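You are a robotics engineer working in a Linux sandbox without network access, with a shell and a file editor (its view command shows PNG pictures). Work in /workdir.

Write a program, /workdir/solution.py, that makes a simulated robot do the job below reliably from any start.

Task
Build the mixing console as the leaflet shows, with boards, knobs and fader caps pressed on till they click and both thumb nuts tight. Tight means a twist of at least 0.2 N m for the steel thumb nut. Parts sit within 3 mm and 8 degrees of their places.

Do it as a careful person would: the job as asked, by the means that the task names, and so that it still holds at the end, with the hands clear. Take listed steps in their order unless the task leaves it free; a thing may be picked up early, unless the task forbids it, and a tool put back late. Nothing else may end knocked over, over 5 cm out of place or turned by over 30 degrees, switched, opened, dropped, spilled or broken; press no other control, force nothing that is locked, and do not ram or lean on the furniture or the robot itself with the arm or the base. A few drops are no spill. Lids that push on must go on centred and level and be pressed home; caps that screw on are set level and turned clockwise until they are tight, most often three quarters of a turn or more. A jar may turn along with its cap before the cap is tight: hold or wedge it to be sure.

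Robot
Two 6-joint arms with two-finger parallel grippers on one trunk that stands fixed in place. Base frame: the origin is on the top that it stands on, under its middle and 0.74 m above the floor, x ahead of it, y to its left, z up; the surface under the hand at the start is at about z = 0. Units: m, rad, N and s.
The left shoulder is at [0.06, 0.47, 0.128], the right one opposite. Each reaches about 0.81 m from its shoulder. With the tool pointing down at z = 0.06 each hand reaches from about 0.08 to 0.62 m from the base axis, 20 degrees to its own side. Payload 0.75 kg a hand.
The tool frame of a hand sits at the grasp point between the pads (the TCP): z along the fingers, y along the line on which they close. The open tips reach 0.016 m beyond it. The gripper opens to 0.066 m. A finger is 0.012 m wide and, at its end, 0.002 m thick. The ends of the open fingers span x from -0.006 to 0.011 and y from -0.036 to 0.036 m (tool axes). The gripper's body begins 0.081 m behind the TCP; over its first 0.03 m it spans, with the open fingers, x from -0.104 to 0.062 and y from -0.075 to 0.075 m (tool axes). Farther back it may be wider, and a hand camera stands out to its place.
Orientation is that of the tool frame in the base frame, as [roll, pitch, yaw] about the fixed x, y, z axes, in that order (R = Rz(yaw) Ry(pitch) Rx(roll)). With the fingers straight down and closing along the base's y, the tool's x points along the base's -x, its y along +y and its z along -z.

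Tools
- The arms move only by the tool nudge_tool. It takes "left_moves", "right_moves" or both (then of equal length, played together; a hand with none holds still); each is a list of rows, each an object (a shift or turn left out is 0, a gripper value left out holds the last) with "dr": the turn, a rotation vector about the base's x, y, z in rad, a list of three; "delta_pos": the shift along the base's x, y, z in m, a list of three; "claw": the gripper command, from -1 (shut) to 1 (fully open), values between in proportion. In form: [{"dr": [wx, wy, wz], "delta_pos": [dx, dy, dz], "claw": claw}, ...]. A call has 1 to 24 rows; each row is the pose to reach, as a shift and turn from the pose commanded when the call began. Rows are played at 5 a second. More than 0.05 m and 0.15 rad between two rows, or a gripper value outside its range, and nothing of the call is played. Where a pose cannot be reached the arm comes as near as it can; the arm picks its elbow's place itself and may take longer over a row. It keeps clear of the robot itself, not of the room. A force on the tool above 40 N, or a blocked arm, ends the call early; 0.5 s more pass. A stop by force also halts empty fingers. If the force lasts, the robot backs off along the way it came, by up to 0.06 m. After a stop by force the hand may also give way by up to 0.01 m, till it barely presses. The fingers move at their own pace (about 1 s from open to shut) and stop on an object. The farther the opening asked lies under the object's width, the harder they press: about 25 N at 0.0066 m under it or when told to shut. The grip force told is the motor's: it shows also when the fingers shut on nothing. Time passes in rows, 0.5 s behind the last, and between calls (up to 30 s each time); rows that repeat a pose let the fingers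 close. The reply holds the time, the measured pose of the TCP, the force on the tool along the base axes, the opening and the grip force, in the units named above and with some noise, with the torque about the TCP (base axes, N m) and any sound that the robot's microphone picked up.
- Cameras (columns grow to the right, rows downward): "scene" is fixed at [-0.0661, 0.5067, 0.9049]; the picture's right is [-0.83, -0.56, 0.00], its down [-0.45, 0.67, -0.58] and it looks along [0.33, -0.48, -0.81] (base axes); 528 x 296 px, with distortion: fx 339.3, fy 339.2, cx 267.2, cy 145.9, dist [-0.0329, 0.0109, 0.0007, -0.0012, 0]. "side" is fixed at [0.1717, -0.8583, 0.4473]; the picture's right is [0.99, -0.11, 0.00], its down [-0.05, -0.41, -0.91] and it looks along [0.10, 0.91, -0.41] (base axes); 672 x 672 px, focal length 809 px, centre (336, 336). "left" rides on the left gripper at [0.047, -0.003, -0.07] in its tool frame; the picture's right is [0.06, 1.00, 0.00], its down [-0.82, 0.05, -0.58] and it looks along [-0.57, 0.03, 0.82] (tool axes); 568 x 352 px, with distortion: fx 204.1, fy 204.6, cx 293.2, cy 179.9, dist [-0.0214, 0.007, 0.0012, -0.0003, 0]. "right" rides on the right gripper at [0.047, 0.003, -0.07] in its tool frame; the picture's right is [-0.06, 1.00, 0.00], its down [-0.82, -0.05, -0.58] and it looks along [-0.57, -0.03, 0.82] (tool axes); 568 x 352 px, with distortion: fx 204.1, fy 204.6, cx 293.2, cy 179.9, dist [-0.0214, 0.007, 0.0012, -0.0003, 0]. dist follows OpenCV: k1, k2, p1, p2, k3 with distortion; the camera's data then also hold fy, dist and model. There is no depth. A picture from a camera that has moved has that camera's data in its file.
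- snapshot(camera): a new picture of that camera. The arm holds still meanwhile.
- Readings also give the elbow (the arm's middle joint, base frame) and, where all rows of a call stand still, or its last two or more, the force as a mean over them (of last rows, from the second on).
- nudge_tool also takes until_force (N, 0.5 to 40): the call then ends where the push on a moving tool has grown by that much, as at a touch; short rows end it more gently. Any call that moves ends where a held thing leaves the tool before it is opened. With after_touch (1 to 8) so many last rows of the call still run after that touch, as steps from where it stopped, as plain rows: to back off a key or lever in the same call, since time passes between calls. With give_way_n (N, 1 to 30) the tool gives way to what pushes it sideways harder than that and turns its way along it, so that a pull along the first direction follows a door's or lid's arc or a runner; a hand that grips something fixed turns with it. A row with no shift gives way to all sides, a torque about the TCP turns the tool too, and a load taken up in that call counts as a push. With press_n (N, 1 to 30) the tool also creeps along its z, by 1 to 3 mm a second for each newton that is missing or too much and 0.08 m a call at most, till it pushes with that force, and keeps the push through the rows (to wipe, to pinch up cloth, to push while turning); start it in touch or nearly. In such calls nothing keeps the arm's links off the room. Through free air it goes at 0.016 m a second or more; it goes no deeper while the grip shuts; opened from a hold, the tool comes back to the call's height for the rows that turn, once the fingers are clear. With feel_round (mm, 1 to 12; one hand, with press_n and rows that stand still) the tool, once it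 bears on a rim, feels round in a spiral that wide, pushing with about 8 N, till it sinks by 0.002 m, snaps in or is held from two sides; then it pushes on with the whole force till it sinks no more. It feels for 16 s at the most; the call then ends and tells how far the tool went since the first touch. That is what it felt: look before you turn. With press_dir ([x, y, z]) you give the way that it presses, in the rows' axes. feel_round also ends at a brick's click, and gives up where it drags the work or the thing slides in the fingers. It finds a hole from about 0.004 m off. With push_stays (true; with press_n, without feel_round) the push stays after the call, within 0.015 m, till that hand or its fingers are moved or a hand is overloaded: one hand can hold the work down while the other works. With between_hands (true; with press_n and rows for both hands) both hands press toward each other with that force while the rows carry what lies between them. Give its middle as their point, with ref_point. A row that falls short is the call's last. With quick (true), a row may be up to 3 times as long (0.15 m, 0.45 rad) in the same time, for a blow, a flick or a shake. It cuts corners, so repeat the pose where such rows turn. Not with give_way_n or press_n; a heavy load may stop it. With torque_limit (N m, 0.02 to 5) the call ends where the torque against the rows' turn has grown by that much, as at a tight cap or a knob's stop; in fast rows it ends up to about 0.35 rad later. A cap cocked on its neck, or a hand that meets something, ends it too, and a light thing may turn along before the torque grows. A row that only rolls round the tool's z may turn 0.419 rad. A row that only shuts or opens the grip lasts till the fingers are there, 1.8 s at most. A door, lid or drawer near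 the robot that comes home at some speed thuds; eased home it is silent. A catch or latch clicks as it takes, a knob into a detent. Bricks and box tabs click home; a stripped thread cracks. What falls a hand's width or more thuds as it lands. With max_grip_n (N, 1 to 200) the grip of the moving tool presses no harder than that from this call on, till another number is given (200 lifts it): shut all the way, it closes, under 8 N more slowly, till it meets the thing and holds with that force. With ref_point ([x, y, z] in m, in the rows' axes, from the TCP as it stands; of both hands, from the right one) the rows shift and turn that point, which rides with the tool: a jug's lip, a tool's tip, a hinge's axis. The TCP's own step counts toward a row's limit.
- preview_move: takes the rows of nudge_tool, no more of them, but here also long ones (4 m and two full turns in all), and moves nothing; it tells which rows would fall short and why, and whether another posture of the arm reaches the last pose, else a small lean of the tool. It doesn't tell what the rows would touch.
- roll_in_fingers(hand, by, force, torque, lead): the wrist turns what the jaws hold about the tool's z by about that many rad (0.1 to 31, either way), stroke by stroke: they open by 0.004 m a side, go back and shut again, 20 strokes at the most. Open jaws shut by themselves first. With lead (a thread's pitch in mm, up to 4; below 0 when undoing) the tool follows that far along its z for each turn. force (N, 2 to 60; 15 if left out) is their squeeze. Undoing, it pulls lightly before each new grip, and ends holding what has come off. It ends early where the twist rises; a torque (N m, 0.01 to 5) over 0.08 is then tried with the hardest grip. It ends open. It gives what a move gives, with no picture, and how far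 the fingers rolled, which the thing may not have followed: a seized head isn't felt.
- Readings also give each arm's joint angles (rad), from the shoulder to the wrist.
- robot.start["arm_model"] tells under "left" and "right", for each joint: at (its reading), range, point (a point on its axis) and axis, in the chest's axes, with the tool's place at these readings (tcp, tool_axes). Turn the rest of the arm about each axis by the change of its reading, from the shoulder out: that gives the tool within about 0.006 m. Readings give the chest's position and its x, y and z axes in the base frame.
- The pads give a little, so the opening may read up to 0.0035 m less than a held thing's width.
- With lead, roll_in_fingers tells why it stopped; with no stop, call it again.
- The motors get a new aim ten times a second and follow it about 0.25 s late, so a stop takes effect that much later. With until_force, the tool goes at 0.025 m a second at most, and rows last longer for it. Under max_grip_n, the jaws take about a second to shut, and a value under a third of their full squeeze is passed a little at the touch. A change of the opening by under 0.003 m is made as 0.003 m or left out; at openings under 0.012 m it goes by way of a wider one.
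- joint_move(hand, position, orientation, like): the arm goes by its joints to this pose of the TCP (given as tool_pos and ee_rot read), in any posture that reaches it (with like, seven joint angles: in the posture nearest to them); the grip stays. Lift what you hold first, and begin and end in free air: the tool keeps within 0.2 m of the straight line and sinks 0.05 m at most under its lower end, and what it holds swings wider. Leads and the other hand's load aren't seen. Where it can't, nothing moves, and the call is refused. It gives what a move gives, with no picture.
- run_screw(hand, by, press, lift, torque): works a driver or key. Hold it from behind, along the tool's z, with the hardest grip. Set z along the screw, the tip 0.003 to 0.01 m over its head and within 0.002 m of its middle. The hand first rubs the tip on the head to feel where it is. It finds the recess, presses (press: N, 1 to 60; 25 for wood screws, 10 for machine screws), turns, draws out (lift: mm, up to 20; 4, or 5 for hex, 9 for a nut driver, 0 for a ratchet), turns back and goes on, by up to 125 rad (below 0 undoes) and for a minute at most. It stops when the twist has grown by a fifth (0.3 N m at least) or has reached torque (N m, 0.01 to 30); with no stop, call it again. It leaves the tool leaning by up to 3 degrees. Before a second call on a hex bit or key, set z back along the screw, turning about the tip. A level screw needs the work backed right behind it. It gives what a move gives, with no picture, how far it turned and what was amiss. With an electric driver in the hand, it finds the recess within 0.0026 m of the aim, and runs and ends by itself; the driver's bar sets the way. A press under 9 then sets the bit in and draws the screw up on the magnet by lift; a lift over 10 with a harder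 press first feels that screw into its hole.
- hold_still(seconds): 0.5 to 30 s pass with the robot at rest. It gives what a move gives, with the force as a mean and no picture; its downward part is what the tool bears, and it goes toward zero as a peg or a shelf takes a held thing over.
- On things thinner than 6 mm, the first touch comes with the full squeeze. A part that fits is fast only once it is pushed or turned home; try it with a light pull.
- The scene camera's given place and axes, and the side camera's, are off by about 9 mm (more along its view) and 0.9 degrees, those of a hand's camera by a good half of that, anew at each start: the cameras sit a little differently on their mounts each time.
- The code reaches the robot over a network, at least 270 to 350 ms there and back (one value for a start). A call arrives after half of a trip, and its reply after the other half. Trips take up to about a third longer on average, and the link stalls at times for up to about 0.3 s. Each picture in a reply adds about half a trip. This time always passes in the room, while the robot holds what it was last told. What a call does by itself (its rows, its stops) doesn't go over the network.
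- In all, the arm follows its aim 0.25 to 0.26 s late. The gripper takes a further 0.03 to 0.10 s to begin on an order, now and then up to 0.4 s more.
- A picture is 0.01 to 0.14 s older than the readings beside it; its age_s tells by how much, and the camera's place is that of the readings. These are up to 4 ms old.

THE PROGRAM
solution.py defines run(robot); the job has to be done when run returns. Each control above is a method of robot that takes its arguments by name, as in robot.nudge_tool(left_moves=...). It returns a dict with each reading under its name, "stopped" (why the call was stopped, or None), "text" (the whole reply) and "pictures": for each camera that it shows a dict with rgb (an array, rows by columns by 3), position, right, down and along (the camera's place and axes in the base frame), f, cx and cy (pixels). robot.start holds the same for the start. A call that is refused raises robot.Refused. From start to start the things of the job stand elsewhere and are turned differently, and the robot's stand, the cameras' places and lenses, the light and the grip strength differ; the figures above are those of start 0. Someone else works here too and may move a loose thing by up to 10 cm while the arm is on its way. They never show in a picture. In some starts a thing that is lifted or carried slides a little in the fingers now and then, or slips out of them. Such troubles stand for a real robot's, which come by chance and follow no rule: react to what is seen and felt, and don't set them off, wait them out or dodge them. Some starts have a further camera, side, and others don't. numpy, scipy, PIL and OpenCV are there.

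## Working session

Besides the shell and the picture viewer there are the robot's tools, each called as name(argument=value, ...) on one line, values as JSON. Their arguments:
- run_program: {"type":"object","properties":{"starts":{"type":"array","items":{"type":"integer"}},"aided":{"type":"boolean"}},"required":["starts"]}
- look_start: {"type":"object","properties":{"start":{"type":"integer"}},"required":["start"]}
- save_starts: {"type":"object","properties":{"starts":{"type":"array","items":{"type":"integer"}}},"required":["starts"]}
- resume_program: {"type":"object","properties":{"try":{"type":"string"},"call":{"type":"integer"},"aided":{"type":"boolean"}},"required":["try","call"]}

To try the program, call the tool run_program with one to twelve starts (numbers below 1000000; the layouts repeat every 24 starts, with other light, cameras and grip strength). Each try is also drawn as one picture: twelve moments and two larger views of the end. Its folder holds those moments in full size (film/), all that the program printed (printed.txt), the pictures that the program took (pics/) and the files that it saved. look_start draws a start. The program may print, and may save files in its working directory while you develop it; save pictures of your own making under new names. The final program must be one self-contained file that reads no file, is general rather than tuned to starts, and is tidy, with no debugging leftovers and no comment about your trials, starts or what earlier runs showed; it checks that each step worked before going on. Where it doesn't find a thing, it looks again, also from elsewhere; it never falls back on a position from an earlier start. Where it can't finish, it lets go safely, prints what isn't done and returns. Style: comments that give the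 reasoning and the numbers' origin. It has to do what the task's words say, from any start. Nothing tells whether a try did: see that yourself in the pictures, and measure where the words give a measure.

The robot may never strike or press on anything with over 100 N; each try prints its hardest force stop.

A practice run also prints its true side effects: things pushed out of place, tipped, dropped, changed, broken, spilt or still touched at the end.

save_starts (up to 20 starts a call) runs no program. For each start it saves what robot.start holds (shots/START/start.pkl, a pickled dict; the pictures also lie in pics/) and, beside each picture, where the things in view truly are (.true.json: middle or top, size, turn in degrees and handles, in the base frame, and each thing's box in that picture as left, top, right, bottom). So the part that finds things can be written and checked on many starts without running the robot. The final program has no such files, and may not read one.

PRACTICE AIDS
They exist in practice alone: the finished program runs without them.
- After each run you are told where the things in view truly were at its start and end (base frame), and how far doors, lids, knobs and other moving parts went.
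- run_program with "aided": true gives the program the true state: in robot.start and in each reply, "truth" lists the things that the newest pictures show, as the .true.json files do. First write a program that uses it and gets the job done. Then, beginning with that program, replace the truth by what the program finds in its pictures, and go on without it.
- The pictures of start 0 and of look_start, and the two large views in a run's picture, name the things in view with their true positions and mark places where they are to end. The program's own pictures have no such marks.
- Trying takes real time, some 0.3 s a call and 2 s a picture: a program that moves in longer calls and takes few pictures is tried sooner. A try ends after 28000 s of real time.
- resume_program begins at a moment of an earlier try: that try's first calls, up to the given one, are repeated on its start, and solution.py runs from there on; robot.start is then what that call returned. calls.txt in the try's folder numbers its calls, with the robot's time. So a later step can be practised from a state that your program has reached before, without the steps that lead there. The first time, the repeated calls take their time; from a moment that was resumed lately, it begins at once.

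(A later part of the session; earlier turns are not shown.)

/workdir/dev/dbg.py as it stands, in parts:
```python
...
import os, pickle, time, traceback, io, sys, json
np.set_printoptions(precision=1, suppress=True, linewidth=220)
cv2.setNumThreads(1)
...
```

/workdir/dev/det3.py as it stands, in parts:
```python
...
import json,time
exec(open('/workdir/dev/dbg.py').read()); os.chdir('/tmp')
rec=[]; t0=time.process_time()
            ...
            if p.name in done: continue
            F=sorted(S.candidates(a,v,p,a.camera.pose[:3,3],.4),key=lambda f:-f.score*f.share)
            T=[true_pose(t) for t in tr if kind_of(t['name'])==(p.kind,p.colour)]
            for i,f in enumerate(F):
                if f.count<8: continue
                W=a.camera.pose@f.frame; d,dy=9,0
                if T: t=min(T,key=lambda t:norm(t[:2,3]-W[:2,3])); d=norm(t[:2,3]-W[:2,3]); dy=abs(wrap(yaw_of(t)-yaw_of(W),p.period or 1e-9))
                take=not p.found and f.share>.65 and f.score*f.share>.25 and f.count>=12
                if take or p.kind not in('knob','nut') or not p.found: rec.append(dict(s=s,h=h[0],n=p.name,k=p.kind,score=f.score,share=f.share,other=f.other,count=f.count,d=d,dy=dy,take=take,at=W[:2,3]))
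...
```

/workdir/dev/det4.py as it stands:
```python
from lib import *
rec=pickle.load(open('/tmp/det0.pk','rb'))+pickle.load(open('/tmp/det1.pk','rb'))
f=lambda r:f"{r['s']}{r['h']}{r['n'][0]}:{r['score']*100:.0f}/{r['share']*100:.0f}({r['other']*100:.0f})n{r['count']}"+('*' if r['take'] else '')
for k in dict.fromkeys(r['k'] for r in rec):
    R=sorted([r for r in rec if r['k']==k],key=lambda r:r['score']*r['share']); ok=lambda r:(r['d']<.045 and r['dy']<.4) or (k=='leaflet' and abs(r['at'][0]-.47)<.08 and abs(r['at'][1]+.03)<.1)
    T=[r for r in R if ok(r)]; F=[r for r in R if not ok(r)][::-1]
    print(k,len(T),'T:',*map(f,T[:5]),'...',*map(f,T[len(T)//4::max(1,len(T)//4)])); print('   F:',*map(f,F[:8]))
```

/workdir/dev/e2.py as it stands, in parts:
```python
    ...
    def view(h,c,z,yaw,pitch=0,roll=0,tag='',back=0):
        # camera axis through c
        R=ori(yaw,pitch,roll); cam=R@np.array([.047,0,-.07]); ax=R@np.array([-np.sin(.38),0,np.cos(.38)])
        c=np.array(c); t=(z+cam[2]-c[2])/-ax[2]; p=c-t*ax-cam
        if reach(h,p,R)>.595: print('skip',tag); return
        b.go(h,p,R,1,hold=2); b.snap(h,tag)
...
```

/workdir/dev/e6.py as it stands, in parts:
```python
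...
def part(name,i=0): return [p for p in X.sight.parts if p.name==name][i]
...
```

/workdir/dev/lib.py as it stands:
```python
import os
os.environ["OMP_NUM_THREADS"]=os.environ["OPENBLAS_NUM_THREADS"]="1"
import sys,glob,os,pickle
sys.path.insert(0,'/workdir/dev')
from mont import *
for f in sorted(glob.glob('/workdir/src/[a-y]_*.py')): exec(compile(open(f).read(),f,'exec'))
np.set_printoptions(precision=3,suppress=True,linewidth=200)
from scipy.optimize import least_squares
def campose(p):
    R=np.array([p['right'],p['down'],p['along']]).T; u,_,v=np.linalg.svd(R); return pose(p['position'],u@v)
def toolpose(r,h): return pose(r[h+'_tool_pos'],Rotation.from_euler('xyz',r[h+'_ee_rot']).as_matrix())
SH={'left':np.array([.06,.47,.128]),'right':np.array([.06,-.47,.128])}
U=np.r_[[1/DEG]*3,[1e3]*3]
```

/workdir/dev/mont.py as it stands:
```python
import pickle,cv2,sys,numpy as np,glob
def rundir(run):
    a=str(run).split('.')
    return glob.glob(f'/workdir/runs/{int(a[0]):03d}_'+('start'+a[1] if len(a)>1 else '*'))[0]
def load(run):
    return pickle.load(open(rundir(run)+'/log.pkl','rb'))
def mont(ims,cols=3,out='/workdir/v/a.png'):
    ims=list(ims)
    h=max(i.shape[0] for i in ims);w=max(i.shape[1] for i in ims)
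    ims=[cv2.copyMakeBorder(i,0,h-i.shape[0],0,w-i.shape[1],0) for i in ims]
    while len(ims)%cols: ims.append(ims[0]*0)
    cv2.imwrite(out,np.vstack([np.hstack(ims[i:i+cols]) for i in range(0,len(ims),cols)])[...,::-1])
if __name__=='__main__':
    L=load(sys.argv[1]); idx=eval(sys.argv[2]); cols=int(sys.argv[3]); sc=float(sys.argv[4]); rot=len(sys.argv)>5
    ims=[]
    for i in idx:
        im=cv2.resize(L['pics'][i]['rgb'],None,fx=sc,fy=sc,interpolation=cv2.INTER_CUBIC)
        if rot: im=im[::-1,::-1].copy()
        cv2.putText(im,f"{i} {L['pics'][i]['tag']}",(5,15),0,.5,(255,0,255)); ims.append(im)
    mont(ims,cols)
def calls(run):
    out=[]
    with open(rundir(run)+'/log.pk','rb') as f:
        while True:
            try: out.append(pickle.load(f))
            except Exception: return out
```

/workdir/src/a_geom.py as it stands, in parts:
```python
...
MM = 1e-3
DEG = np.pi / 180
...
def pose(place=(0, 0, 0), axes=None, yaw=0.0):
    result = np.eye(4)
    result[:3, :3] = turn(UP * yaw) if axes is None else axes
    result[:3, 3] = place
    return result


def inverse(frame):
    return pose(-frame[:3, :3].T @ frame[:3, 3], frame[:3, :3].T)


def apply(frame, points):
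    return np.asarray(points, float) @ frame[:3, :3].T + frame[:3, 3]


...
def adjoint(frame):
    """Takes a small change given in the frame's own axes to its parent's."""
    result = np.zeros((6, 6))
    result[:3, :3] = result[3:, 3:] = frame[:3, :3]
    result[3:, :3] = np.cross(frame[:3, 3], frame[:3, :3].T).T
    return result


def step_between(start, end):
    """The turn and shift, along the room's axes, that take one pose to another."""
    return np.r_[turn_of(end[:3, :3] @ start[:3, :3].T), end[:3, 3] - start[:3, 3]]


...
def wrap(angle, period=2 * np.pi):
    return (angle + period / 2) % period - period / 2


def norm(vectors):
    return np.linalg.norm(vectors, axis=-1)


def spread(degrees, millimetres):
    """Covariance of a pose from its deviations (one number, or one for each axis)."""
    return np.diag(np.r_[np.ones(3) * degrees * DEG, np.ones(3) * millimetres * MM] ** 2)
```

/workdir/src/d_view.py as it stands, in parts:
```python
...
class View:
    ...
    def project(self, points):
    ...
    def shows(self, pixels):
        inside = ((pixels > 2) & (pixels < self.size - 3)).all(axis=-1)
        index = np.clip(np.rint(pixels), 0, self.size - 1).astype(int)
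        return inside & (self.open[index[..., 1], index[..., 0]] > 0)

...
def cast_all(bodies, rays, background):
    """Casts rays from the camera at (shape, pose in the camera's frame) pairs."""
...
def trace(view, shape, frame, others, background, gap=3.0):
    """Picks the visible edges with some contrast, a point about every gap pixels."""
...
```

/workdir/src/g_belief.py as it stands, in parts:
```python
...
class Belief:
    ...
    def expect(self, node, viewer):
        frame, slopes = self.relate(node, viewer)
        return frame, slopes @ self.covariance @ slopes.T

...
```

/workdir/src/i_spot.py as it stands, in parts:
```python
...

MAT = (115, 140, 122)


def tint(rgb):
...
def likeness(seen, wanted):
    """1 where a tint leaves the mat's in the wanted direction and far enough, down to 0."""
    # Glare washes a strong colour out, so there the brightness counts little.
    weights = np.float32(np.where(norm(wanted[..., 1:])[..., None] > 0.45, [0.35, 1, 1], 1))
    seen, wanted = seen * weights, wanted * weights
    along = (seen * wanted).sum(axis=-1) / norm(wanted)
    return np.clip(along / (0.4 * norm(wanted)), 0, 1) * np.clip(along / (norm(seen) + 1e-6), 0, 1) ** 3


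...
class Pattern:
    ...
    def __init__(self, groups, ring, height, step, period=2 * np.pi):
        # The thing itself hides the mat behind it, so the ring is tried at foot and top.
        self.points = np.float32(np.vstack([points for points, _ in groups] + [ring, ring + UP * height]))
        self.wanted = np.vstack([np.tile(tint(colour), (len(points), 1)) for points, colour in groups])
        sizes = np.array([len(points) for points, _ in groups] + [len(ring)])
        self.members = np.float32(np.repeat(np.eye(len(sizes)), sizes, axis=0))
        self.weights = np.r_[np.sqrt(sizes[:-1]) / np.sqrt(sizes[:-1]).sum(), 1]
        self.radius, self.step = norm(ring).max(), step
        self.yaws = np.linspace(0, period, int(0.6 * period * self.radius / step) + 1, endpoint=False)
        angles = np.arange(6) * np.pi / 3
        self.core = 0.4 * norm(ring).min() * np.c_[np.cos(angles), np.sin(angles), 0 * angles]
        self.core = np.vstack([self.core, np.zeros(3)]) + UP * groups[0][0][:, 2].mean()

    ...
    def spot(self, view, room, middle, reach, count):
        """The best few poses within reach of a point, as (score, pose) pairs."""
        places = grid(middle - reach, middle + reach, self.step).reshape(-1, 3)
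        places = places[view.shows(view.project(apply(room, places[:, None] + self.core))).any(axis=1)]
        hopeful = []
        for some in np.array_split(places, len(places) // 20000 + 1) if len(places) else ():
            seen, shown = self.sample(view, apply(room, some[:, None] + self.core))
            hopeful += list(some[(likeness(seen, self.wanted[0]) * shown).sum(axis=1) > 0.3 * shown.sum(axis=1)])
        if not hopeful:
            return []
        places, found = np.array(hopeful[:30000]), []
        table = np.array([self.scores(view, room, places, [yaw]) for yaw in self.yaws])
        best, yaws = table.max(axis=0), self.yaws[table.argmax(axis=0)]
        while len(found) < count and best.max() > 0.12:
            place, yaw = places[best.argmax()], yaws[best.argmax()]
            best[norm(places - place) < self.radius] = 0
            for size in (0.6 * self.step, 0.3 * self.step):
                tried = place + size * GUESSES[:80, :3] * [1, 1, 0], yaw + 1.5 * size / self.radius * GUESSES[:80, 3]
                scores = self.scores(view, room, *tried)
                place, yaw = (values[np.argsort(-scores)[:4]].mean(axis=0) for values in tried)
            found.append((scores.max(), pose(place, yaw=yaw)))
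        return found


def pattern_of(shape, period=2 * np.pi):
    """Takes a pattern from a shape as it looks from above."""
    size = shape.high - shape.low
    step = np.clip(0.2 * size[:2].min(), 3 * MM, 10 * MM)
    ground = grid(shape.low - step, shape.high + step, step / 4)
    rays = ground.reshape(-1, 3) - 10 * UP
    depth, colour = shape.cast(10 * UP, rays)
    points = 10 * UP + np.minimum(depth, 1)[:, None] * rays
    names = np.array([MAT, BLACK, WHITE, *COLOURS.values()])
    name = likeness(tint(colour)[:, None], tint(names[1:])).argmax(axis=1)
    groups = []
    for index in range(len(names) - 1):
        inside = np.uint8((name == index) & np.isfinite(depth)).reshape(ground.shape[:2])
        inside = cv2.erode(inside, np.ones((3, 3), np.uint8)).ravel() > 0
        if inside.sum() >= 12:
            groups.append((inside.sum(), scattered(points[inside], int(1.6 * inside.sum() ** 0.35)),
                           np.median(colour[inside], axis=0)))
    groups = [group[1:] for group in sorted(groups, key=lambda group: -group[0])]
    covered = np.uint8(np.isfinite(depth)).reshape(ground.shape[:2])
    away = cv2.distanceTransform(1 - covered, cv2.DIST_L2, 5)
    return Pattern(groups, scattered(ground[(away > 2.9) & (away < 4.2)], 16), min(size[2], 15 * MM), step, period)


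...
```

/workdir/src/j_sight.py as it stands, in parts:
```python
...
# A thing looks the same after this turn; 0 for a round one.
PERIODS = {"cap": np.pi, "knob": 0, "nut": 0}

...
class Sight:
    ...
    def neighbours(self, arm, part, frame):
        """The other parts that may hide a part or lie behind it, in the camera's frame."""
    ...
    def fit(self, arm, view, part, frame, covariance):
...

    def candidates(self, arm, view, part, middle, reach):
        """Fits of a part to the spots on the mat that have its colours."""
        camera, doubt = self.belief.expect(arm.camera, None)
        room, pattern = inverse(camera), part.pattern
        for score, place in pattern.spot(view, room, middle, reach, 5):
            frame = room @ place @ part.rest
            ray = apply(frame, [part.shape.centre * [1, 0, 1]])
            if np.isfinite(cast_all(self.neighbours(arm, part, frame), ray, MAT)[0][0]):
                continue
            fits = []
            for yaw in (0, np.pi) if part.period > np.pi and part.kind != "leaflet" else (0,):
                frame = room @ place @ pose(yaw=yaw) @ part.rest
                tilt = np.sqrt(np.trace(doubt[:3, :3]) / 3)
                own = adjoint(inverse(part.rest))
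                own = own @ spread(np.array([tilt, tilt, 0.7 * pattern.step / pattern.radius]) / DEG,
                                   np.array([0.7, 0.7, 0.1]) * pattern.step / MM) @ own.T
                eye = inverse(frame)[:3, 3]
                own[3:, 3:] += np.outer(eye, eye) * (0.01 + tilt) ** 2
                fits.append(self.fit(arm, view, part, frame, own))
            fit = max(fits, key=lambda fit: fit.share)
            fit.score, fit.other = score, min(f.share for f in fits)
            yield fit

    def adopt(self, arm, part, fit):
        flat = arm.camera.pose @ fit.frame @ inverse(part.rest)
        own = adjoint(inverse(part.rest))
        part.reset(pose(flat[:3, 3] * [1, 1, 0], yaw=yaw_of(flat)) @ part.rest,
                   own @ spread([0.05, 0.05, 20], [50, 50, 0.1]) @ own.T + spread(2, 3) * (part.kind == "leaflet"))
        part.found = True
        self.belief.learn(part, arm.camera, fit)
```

```bash
cd /workdir/dev; python3 - <<'E'
s=open('lib.py').read()
s=s.replace("np.set_printoptions","exec(compile(open('/workdir/dev/dbg.py').read(),'/workdir/dev/dbg.py','exec'))\nnp.set_printoptions",1); open('lib.py','w').write(s)
s=open('det3.py').read().replace("exec(open('/workdir/dev/dbg.py').read()); ",""); open('det3.py','w').write(s)
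E
(python3 det3.py 0 2 & python3 det3.py 1 2; wait) 2>&1| tail -60 | tr '\n' ';'; echo; python3 det4.py
```

```text
missed 3 right red fader cap 1.0 0.65;missed 3 right console knob 1.0 1.16;missed 3 right yellow fader cap 1.0 0.32;missed 3 right blue fader cap 1.0 0.18;missed 5 left yellow fader cap 1.0 1.1;missed 7 left yellow fader cap 0.98 1.17;missed 7 right red fader cap 1.0 0.43;missed 7 right yellow fader cap 1.0 0.4;missed 7 right console knob 1.0 1.26;missed 9 left red fader cap 1.0 0.82;missed 9 left yellow fader cap 1.0 1.13;missed 11 right blue fader cap 1.0 0.22;missed 13 left console knob 1.0 0.65;missed 13 right yellow fader cap 1.0 0.48;missed 15 right red fader cap 1.0 0.45;missed 15 right blue fader cap 1.0 0.23;missed 17 left console knob 1.0 0.84;missed 17 right yellow fader cap 1.0 0.31;missed 17 right console knob 1.0 1.29;missed 19 right console knob 1.0 1.19;missed 19 right console knob 1.0 1.43;missed 21 right yellow fader cap 0.98 0.06;missed 45 left red fader cap 1.0 0.9;missed 45 left blue fader cap 1.0 1.09;124.036782895;missed 0 right yellow fader cap 1.0 0.53;missed 4 left yellow fader cap 1.0 1.1;missed 4 right red fader cap 1.0 0.54;missed 4 right yellow fader cap 1.0 0.42;missed 8 left console knob 1.0 0.57;missed 8 right blue channel board 1.0 0.47;missed 8 right red fader cap 1.0 0.48;missed 8 right yellow fader cap 1.0 0.32;missed 8 right green fader cap 1.0 0.22;missed 8 right console knob 1.0 1.36;missed 8 right blue fader cap 1.0 0.32;missed 10 left red fader cap 1.0 0.54;missed 12 right yellow fader cap 1.0 0.35;missed 12 right console knob 1.0 1.23;missed 14 left steel thumb nut 1.0 0.84;missed 14 left red fader cap 1.0 1.02;missed 14 left console knob 1.0 1.45;missed 14 left console knob 0.98 0.95;missed 14 right yellow fader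 cap 1.0 0.6;missed 16 left red fader cap 1.0 0.76;missed 16 right yellow fader cap 1.0 0.38;missed 18 left yellow fader cap 1.0 1.31;missed 18 right blue channel board 1.0 0.42;missed 18 right red fader cap 1.0 0.37;missed 18 right blue fader cap 1.0 0.51;missed 20 left red fader cap 1.0 0.83;missed 20 right console knob 1.0 1.22;missed 20 right yellow fader cap 1.0 0.46;missed 24 left yellow fader cap 1.0 0.95;missed 24 right blue channel board 1.0 0.53;missed 24 right red fader cap 1.0 0.43;missed 24 right yellow fader cap 1.0 0.58;missed 24 right blue fader cap 1.0 0.38;missed 37 right yellow fader cap 1.0 0.49;130.10335373299998;
case 53 T: 2rc:23/21(7)n126 95lc:34/53(36)n342 25lc:29/72(47)n275 1lc:29/77(47)n276 9rc:27/92(40)n248* ... 11rc:40/97(34)n379* 37rc:49/94(38)n651* 19lc:62/87(38)n509* 8lc:69/87(39)n460*
   F: 6rc:26/77(48)n227 22rc:17/81(51)n42 15rc:18/42(27)n77 11rc:24/27(24)n93 20rc:17/33(10)n69 8lc:21/26(17)n88 24lc:23/23(16)n56 11rc:17/30(9)n108
leaflet 34 T: 25rl:22/6(6)n16 22rl:40/8(8)n63 5rl:44/15(15)n112 21rl:38/28(28)n65 7ll:67/19(19)n143 ... 119ll:47/79(79)n48* 14rl:62/85(85)n61* 45rl:67/94(94)n67* 17ll:77/100(100)n75*
   F: 24ll:74/100(100)n65* 9ll:69/100(100)n49* 1ll:74/91(91)n53 19rl:64/100(100)n53* 10ll:71/90(90)n50* 0ll:63/100(100)n65* 20rl:73/84(84)n49 24ll:74/79(79)n57
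plate 20 T: 25lp:38/100(37)n137* 11lp:42/100(53)n130* 7lp:45/100(41)n112* 4lp:46/100(42)n159* 10lp:47/100(48)n161* ... 8lp:51/100(49)n322* 17lp:58/100(49)n288* 37lp:61/100(37)n173*
   F: 37rp:41/51(11)n108 1lp:42/49(28)n160 21rp:46/35(30)n141 4rp:45/33(29)n166 6lp:35/40(37)n212 1rp:49/28(26)n154 7rp:25/53(49)n180 17lp:33/40(27)n324
board 94 T: 1lr:17/5(2)n65 11lg:24/8(5)n61 2ly:23/14(5)n64 12lr:25/16(3)n62 9ly:38/39(33)n181 ... 17ry:43/97(84)n117* 7rg:58/94(81)n121* 20rg:67/98(75)n127* 23lb:92/96(77)n162*
   F: 18rr:55/90(70)n106* 18ry:56/86(65)n130* 3ry:53/91(71)n140* 16rr:52/90(63)n96* 24ry:49/88(66)n106* 12rr:50/81(62)n138* 4ry:45/87(64)n93* 4rg:46/85(64)n104
meter 32 T: 10lm:64/90(75)n39* 22rm:59/100(61)n106* 6rm:70/87(62)n83* 10rm:84/77(73)n48* 17lm:65/100(90)n36* ... 9rm:70/100(68)n48* 0rm:87/100(80)n44* 17rm:96/94(73)n36*
   F: 20rm:77/87(85)n30* 4rm:65/61(38)n23 0lm:65/59(58)n58 0rm:54/67(61)n15 2rm:57/59(48)n44 12rm:56/59(47)n29 8rm:58/56(37)n32 1rm:63/48(42)n33
cap 189 T: 5ly:52/0(0)n21 25ly:42/4(4)n23 22ry:39/20(20)n15 6rb:36/28(28)n29 24rb:40/25(25)n16 ... 9ry:45/100(100)n12* 13rb:78/100(100)n19* 18lr:90/100(100)n31* 2lg:99/100(100)n27*
   F: 8lr:64/91(91)n23* 71lr:68/86(86)n22* 71lg:66/86(86)n22* 17lr:83/68(68)n19* 19ly:61/89(89)n28* 10lr:77/69(69)n42* 12lr:57/88(88)n17* 1rr:70/69(69)n13*
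nut 89 T: 5ln:63/6(6)n34 24ln:68/8(8)n26 20rn:63/10(10)n20 9ln:78/47(47)n15 24ln:74/73(73)n11 ... 7rn:95/79(79)n19* 24rn:98/82(82)n22* 18rn:98/89(89)n18* 16rn:98/100(100)n21*
   F: 4rn:74/61(61)n18 7ln:67/65(65)n23* 11ln:79/53(53)n19 4rn:75/55(55)n22 0rn:66/61(61)n18 13rn:81/45(45)n11 0rn:73/50(50)n12 4rn:71/42(42)n12
knob 55 T: 4rk:38/22(22)n9 4rk:39/25(25)n12 37rk:34/100(100)n14* 18lk:51/100(100)n14* 12lk:54/100(100)n18* ... 4rk:60/100(100)n18* 37lk:74/100(100)n13* 10lk:85/100(100)n15* 24lk:93/100(100)n17*
   F: 24lk:92/100(100)n16* 0lk:92/100(100)n21* 10rk:83/100(100)n15* 22lk:82/100(100)n20* 1lk:82/100(100)n11 5lk:81/100(100)n17* 15lk:81/100(100)n23* 4lk:75/100(100)n18*
```

```bash
cd /workdir/dev; cat > dv.py <<'E'
from mont import *
mont([cv2.imread(f'/tmp/d_{a}.png')[:330,:,::-1] for a in sys.argv[1:]],2)
E
python3 dv.py 18r 3r 8l 6r 7l 24r
```

```text
(no output)
```

View /workdir/v/a.png

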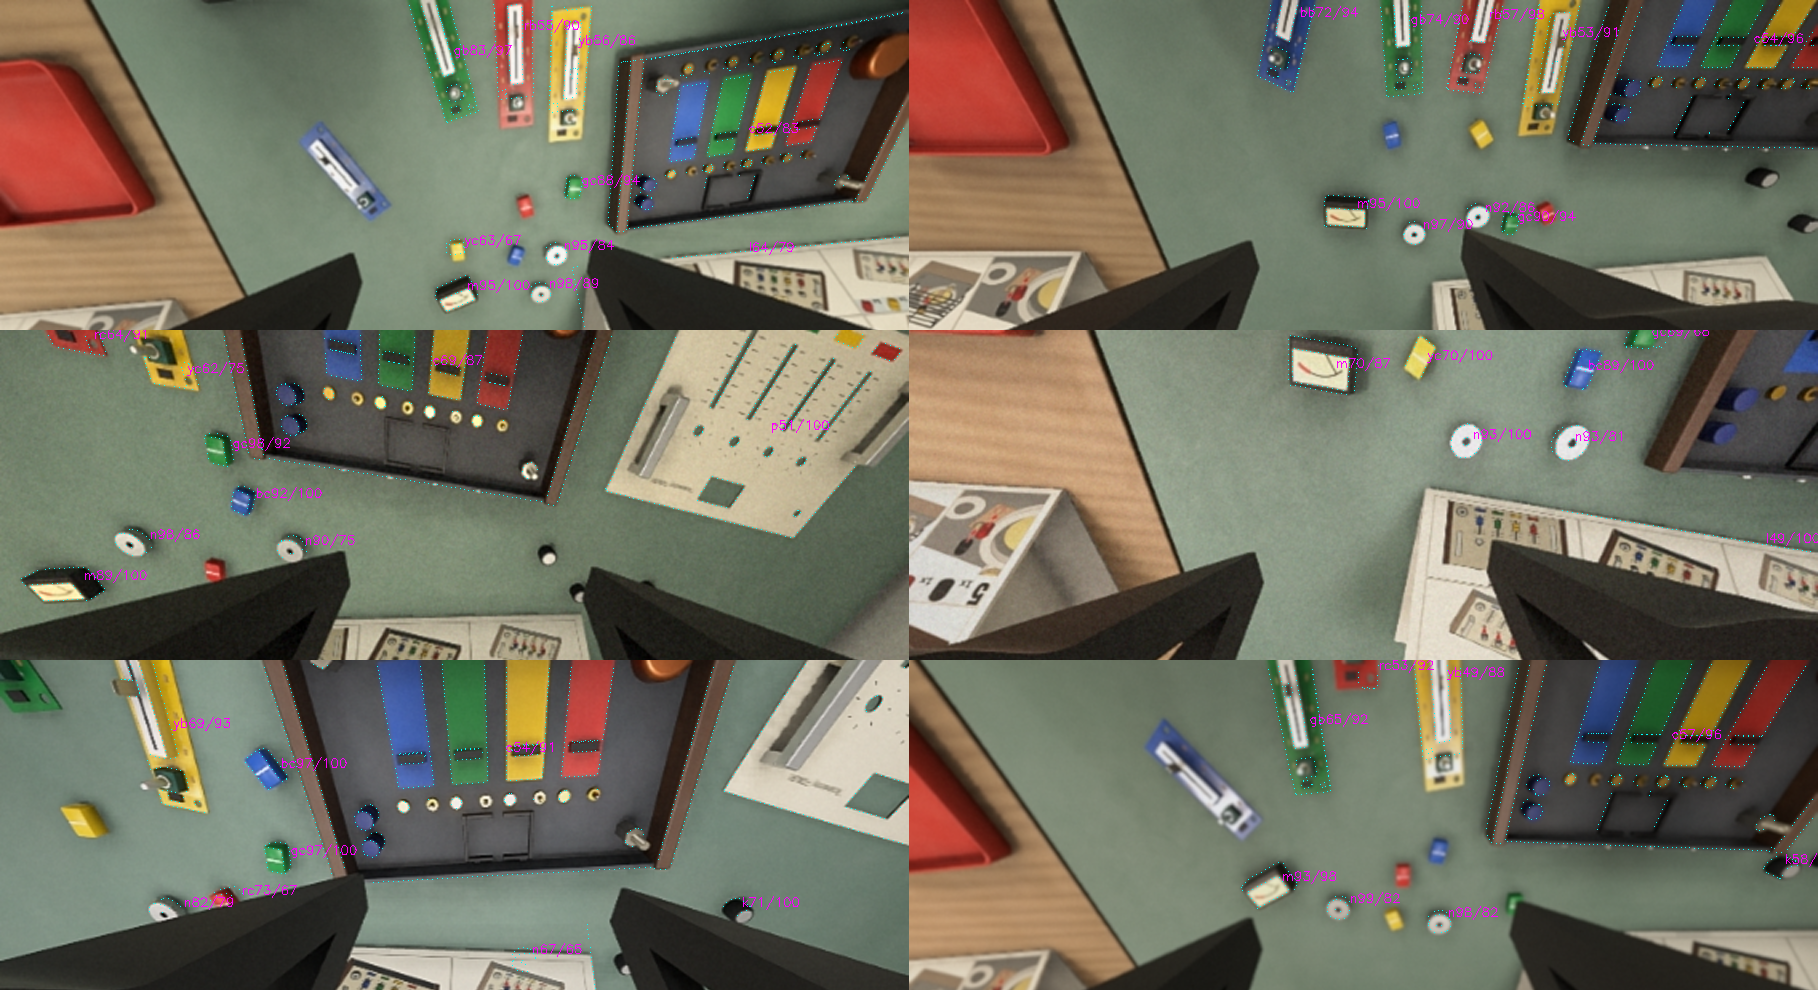

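```bash
cd /workdir/dev; python3 - <<'E'
from lib import *
rec=pickle.load(open('/tmp/det0.pk','rb'))+pickle.load(open('/tmp/det1.pk','rb'))
for r in rec:
    if r['take'] and r['k'] in('board','case','meter') and (r['d']>.02 or r['dy']>.3): print(r['s'],r['h'],r['n'],round(r['d'],3),round(r['dy'],2),r['share'].round(2),r['other'].round(2))
for k in('case','board','plate','cap','nut','meter'): print(k,np.percentile([r['d'] for r in rec if r['take'] and r['k']==k],[50,90]))
for s in (18,3,16):
  print([(t['name'][:3],t['yaw']) for t in json.load(open(f'/workdir/shots/{s}/pics/000_scene.true.json'))['things'] if 'board' in t['name']])
mont([cv2.resize(cv2.imread(f'/tmp/d_{a}.png')[:170,x:x+230,::-1],None,fx=3,fy=3,interpolation=cv2.INTER_NEAREST) for a,x in(('18r',390),('3r',460))],2)
E
```

```text
0 r case 0.023 0.04 0.95 0.32
2 l green board 0.022 0.05 1.0 0.64
4 r case 0.02 0.06 0.92 0.3
4 r yellow board 0.028 3.09 0.87 0.64
6 r meter 0.034 0.08 0.87 0.62
10 l case 0.025 0.01 0.88 0.38
12 r case 0.029 0.06 0.85 0.44
12 r red board 0.035 3.09 0.81 0.62
14 r case 0.02 0.01 0.91 0.31
14 r yellow board 0.013 3.12 0.75 0.65
16 l red board 0.021 0.09 0.9 0.65
16 l green board 0.027 0.1 0.98 0.49
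16 r case 0.024 0.0 0.97 0.33
16 r red board 0.031 3.11 0.9 0.63
18 r red board 0.03 3.1 0.9 0.7
18 r yellow board 0.032 3.1 0.86 0.65
20 r meter 0.008 3.14 0.87 0.85
22 r meter 0.021 0.06 1.0 0.61
24 r case 0.022 0.05 0.96 0.32
24 r yellow board 0.033 3.11 0.88 0.66
37 r case 0.029 0.03 0.94 0.38
1 r yellow board 0.044 3.12 0.65 0.42
3 r yellow board 0.021 3.08 0.91 0.71
5 l case 0.027 0.01 0.88 0.37
7 l yellow board 0.029 0.08 0.93 0.63
7 r case 0.042 0.05 0.84 0.36
9 l yellow board 0.032 3.12 0.74 0.49
13 r case 0.025 0.02 0.92 0.52
17 l red board 0.026 0.08 0.92 0.65
17 l meter 0.033 0.07 1.0 0.9
45 l red board 0.025 0.07 0.96 0.53
45 l yellow board 0.02 0.08 0.96 0.53
45 r case 0.021 0.03 0.95 0.38
case [0.013 0.025]
board [0.01  0.027]
plate [0.011 0.026]
cap [0.01  0.028]
nut [0.01  0.018]
meter [0.01  0.019]
[('red', -90.0), ('yel', -90.0), ('gre', -78.0), ('blu', -60.0)]
[('red', -96.0), ('yel', -86.0), ('gre', -85.0), ('blu', -113.0)]
[('red', -87.0), ('yel', -90.0), ('gre', -74.0), ('blu', -92.0)]
```

View /workdir/v/a.png

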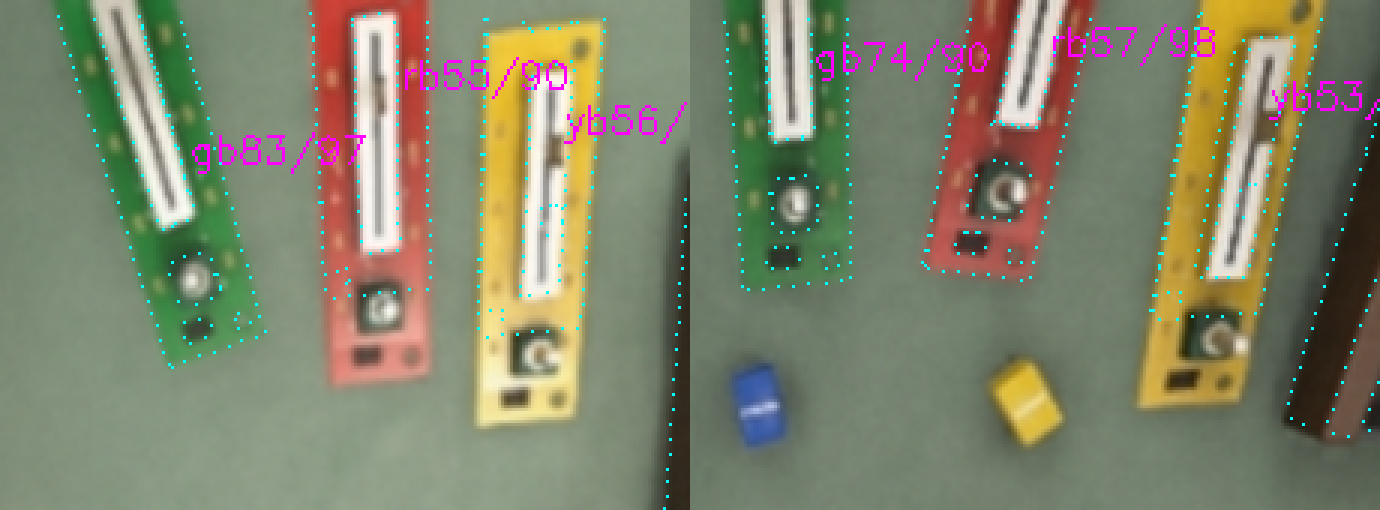

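```bash
cd /workdir; cat > dev/ed.py <<'E'
def sub(f,a,b,n=1):
    f='/workdir/'+f; s=open(f).read(); assert a in s,(f,a); open(f,'w').write(s.replace(a,b,n))
def between(f,a,z,b):
    f='/workdir/'+f; s=open(f).read(); i=s.index(a); j=s.index(z,i) if z else len(s); open(f,'w').write(s[:i]+b+s[j:])
E
cd dev; python3 - <<'E'
from ed import *
between('src/i_spot.py','        best, yaws = table.max','            for size in','''        while len(found) < count and table.max() > 0.12:
            row, column = np.unravel_index(table.argmax(), table.shape)
            place, yaw = places[column], self.yaws[row]
            # The same thing seen end for end stays a rival.
            table[np.ix_(np.abs(wrap(self.yaws - yaw, self.period)) < 2, norm(places - place) < self.radius)] = 0
''')
sub('src/i_spot.py','self.radius, self.step = norm(ring).max(), step','self.radius, self.step, self.period = norm(ring).max(), step, period')
sub('src/i_spot.py','> 0.45, [0.35, 1, 1]','> 0.3, [0.35, 1, 1]')
sub('src/i_spot.py','np.median(colour[inside], axis=0)))','np.median(colour[inside], axis=0) + GLARE * (index > 1)))')
sub('src/i_spot.py','MAT = (115, 140, 122)\n','MAT = (115, 140, 122)\nGLARE = 40  # added to strong colours, to lie between how they look with and without it\n')
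sub('src/j_sight.py','"knob": 0, "nut": 0','"knob": DEG, "nut": DEG')
between('src/j_sight.py','    def candidates','    def adopt','''    def candidates(self, arm, view, part, middle, reach):
        """Fits of a part to the spots on the mat that have its colours, each with its score."""
        camera, covariance = self.belief.expect(arm.camera, None)
        room, pattern, tilt = inverse(camera), part.pattern, np.sqrt(np.trace(covariance[:3, :3]) / 3)
        doubt = carried(spread(np.array([tilt, tilt, 0.7 * pattern.step / pattern.radius]) / DEG,
                               np.array([0.7, 0.7, 0.1]) * pattern.step / MM), inverse(part.rest))
        # A cut-off corner of a large thing can look like a small one, so those have to show whole.
        least = np.interp(pattern.radius, (0.05, 0.14), (0.93, 0.5))
        for score, place in pattern.spot(view, room, middle, reach, 5):
            frame, points = room @ place @ part.rest, apply(room @ place, pattern.points)
            taken = cast_all(self.neighbours(arm, part, frame), points.mean(axis=0, keepdims=True), MAT)[0][0]
            if score > 0.2 and np.isinf(taken) and view.shows(view.project(points)).mean() > least:
                eye = np.r_[0, 0, 0, inverse(frame)[:3, 3]]
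                yield score, self.fit(arm, view, part, frame, doubt + np.outer(eye, eye) * (0.01 + tilt) ** 2)

''')
sub('src/a_geom.py','def step_between','''def carried(covariance, frame):
    """Takes the covariance of such a change to the parent's axes."""
    return adjoint(frame) @ covariance @ adjoint(frame).T


def step_between''')
sub('dev/det3.py',"F=sorted(S.candidates(a,v,p,a.camera.pose[:3,3],.4),key=lambda f:-f.score*f.share)","""F=[]
            for sc,f in S.candidates(a,v,p,a.camera.pose[:3,3],.4): f.score=sc; f.other=0; F.append(f)
            F.sort(key=lambda f:-f.score*f.share**4)""")
sub('dev/det3.py',"f.share>.65 and f.score*f.share>.25 and f.count>=12","f.share>.72 and f.score>(.25 if p.shape.radius>.05 else .45) and f.count>=6")
sub('dev/det3.py',"f.count<8","f.count<0")
E
(python3 det3.py 0 2 & python3 det3.py 1 2; wait) 2>&1| tail -60 | sed 's/missed//;s/fader//;s/console//' | tr '\n' ';'; echo; python3 det4.py
```

```text
 6 left steel thumb nut 0.95 1.09; 6 left  knob 0.95 0.68; 6 right needle meter 1.0 0.23; 8 left steel thumb nut 0.93 0.68; 8 right red channel board 0.62 0.13; 8 right yellow channel board 0.72 0.12; 8 right red  cap 1.0 0.48; 8 right  knob 1.0 1.36; 10 left steel thumb nut 1.0 1.21; 10 left red  cap 1.0 0.55; 10 right red channel board 0.64 0.1; 10 right yellow  cap 1.0 0.23; 12 right blue channel board 0.64 0.48; 12 right red  cap 1.0 0.13; 12 right yellow  cap 1.0 0.35; 12 right  knob 1.0 1.23; 12 right blue  cap 1.0 0.29; 14 left steel thumb nut 1.0 0.84; 14 left red  cap 1.0 1.02; 14 left  knob 1.0 1.46; 14 left  knob 0.98 0.95; 14 right yellow channel board 0.74 0.25; 14 right green channel board 0.74 0.06; 14 right red  cap 1.0 0.43; 14 right yellow  cap 1.0 0.6; 16 left red  cap 1.0 0.76; 16 right red channel board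 0.76 0.2; 16 right yellow channel board 0.71 0.35; 16 right green channel board 0.66 0.06; 16 right red  cap 1.0 0.34; 16 right yellow  cap 1.0 0.38; 18 left yellow channel board 0.72 0.72; 18 left yellow  cap 1.0 1.31; 18 right red channel board 0.86 0.12; 18 right yellow channel board 0.98 0.26; 18 right red  cap 1.0 0.37; 18 right yellow  cap 1.0 0.47; 20 left red  cap 1.0 0.83; 20 right red channel board 0.81 0.07; 20 right yellow channel board 0.74 0.13; 20 right green channel board 0.79 0.22; 20 right  knob 1.0 1.22; 20 right yellow  cap 1.0 0.46; 20 right blue  cap 1.0 0.41; 22 right needle meter 1.0 0.24; 24 left yellow  cap 1.0 0.95; 24 right blue channel board 1.0 0.53; 24 right red  cap 1.0 0.43; 24 right yellow  cap 1.0 0.58; 37 right green channel board 0.69 0.17; 37 right blue channel board 0.78 0.36; 37 right red  cap 1.0 0.27; 37 right  knob 1.0 1.02; 37 right yellow  cap 1.0 0.48; 47 left red channel board 0.66 0.13; 47 left yellow channel board 0.6 0.28; 47 left green channel board 0.62 0.1; 47 left blue channel board 0.97 0.27; 95 left blue channel board 0.71 0.17;115.605421318;
leaflet 47 T: 2ll:44/0(0)n0 4ll:45/0(0)n0 10rl:53/0(0)n0 12ll:47/0(0)n0 16ll:46/0(0)n0 ... 5ll:40/0(0)n0 25ll:43/17(0)n170 18rl:64/78(0)n65* 17ll:77/100(0)n75*
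   F: 24ll:74/100(0)n65* 15ll:72/100(0)n46* 20ll:73/96(0)n68 9ll:69/100(0)n49* 1ll:74/91(0)n53 19rl:64/100(0)n53* 20rl:73/84(0)n49 24ll:74/79(0)n57
plate 7 T: 2lp:59/100(0)n202* 18lp:60/100(0)n383* 14lp:68/100(0)n296* 3lp:68/100(0)n424* 17lp:72/100(0)n288* ... 18lp:60/100(0)n383* 14lp:68/100(0)n296* 3lp:68/100(0)n424* 17lp:72/100(0)n288* 9lp:72/100(0)n323* 8lp:76/100(0)n323*
   F: 9lp:57/56(0)n367 17lp:60/49(0)n327 18lp:51/56(0)n358 8lp:51/49(0)n322 4rp:45/33(0)n166 6rp:49/28(0)n314 17lp:32/40(0)n329 0lp:36/35(0)n132
board 25 T: 119lg:27/24(0)n148 47lg:42/38(0)n159 24ry:32/78(0)n150* 24rb:57/56(0)n191 1rr:57/63(0)n126 ... 4rg:61/72(0)n171 18rg:61/97(0)n156* 0rb:76/98(0)n215* 14rb:91/98(0)n167*
   F: 18rg:58/73(0)n147 24rg:49/79(0)n149* 1rb:51/71(0)n140 23lb:44/76(0)n151 47lb:47/70(0)n144 119lb:47/69(0)n135 8rb:56/58(0)n183 4rg:38/75(0)n161*
meter 22 T: 45rm:85/61(0)n44 10rm:78/77(0)n48* 13rm:77/100(0)n44* 3rm:80/100(0)n40* 0rm:83/100(0)n45* ... 11lm:85/100(0)n71* 8lm:89/100(0)n51* 14lm:91/100(0)n64* 2rm:97/100(0)n66*
   F: 9rm:74/100(0)n58* 16rm:60/100(0)n47 0rm:61/94(0)n54 19rm:65/86(0)n49 11lm:74/75(0)n71 13rm:59/92(0)n52 11rm:52/100(0)n55 2rm:65/76(0)n66
cap 170 T: 5ly:47/9(0)n23 37lg:22/27(0)n33 22lr:34/23(0)n31 22lr:32/25(0)n36 15lb:38/21(0)n38 ... 8ry:59/100(0)n8* 5lg:87/96(0)n23* 15lr:92/100(0)n28* 7lg:99/100(0)n27*
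   F: 10lr:80/71(0)n42 18lr:82/69(0)n42 10ly:70/76(0)n29 119lb:58/90(0)n10* 0ly:63/83(0)n35* 19ry:66/78(0)n9* 2rr:68/75(0)n24 2ly:80/63(0)n30
nut 75 T: 5ln:63/6(0)n34 24ln:68/9(0)n34 6ln:88/8(0)n25 6ln:89/9(0)n45 10ln:63/18(0)n39 ... 45rn:97/79(0)n24* 24rn:98/83(0)n24* 19ln:98/90(0)n40* 20rn:97/100(0)n18*
   F: 0ln:64/100(0)n19* 11rn:84/65(0)n23 8ln:71/67(0)n21 4rn:75/62(0)n21 13ln:90/44(0)n27 0ln:72/56(0)n27 13ln:88/44(0)n27 11rn:72/54(0)n24
knob 44 T: 18lk:53/100(0)n12* 12lk:54/100(0)n17* 13lk:55/100(0)n12* 12rk:57/100(0)n13* 13lk:57/100(0)n20* ... 3lk:65/100(0)n12* 24lk:79/100(0)n19* 22lk:87/100(0)n23*
   F: 24lk:92/100(0)n16* 0lk:91/100(0)n21* 1lk:84/100(0)n11* 22lk:83/100(0)n20* 5lk:83/100(0)n20* 15lk:81/100(0)n18* 10rk:79/100(0)n17* 20lk:77/100(0)n18*
case 35 T: 45lc:36/74(0)n688* 7rc:34/83(0)n618* 5lc:42/88(0)n546* 9lc:47/80(0)n696* 23lc:44/88(0)n447* ... 1rc:46/95(0)n542* 14rc:52/91(0)n659* 11lc:60/89(0)n535* 6lc:64/89(0)n539*
   F: 23lc:21/25(0)n460 47lc:21/25(0)n361 4rc:24/8(0)n261 20rc:23/7(0)n308 12rc:22/6(0)n480 18lc:22/5(0)n606
```

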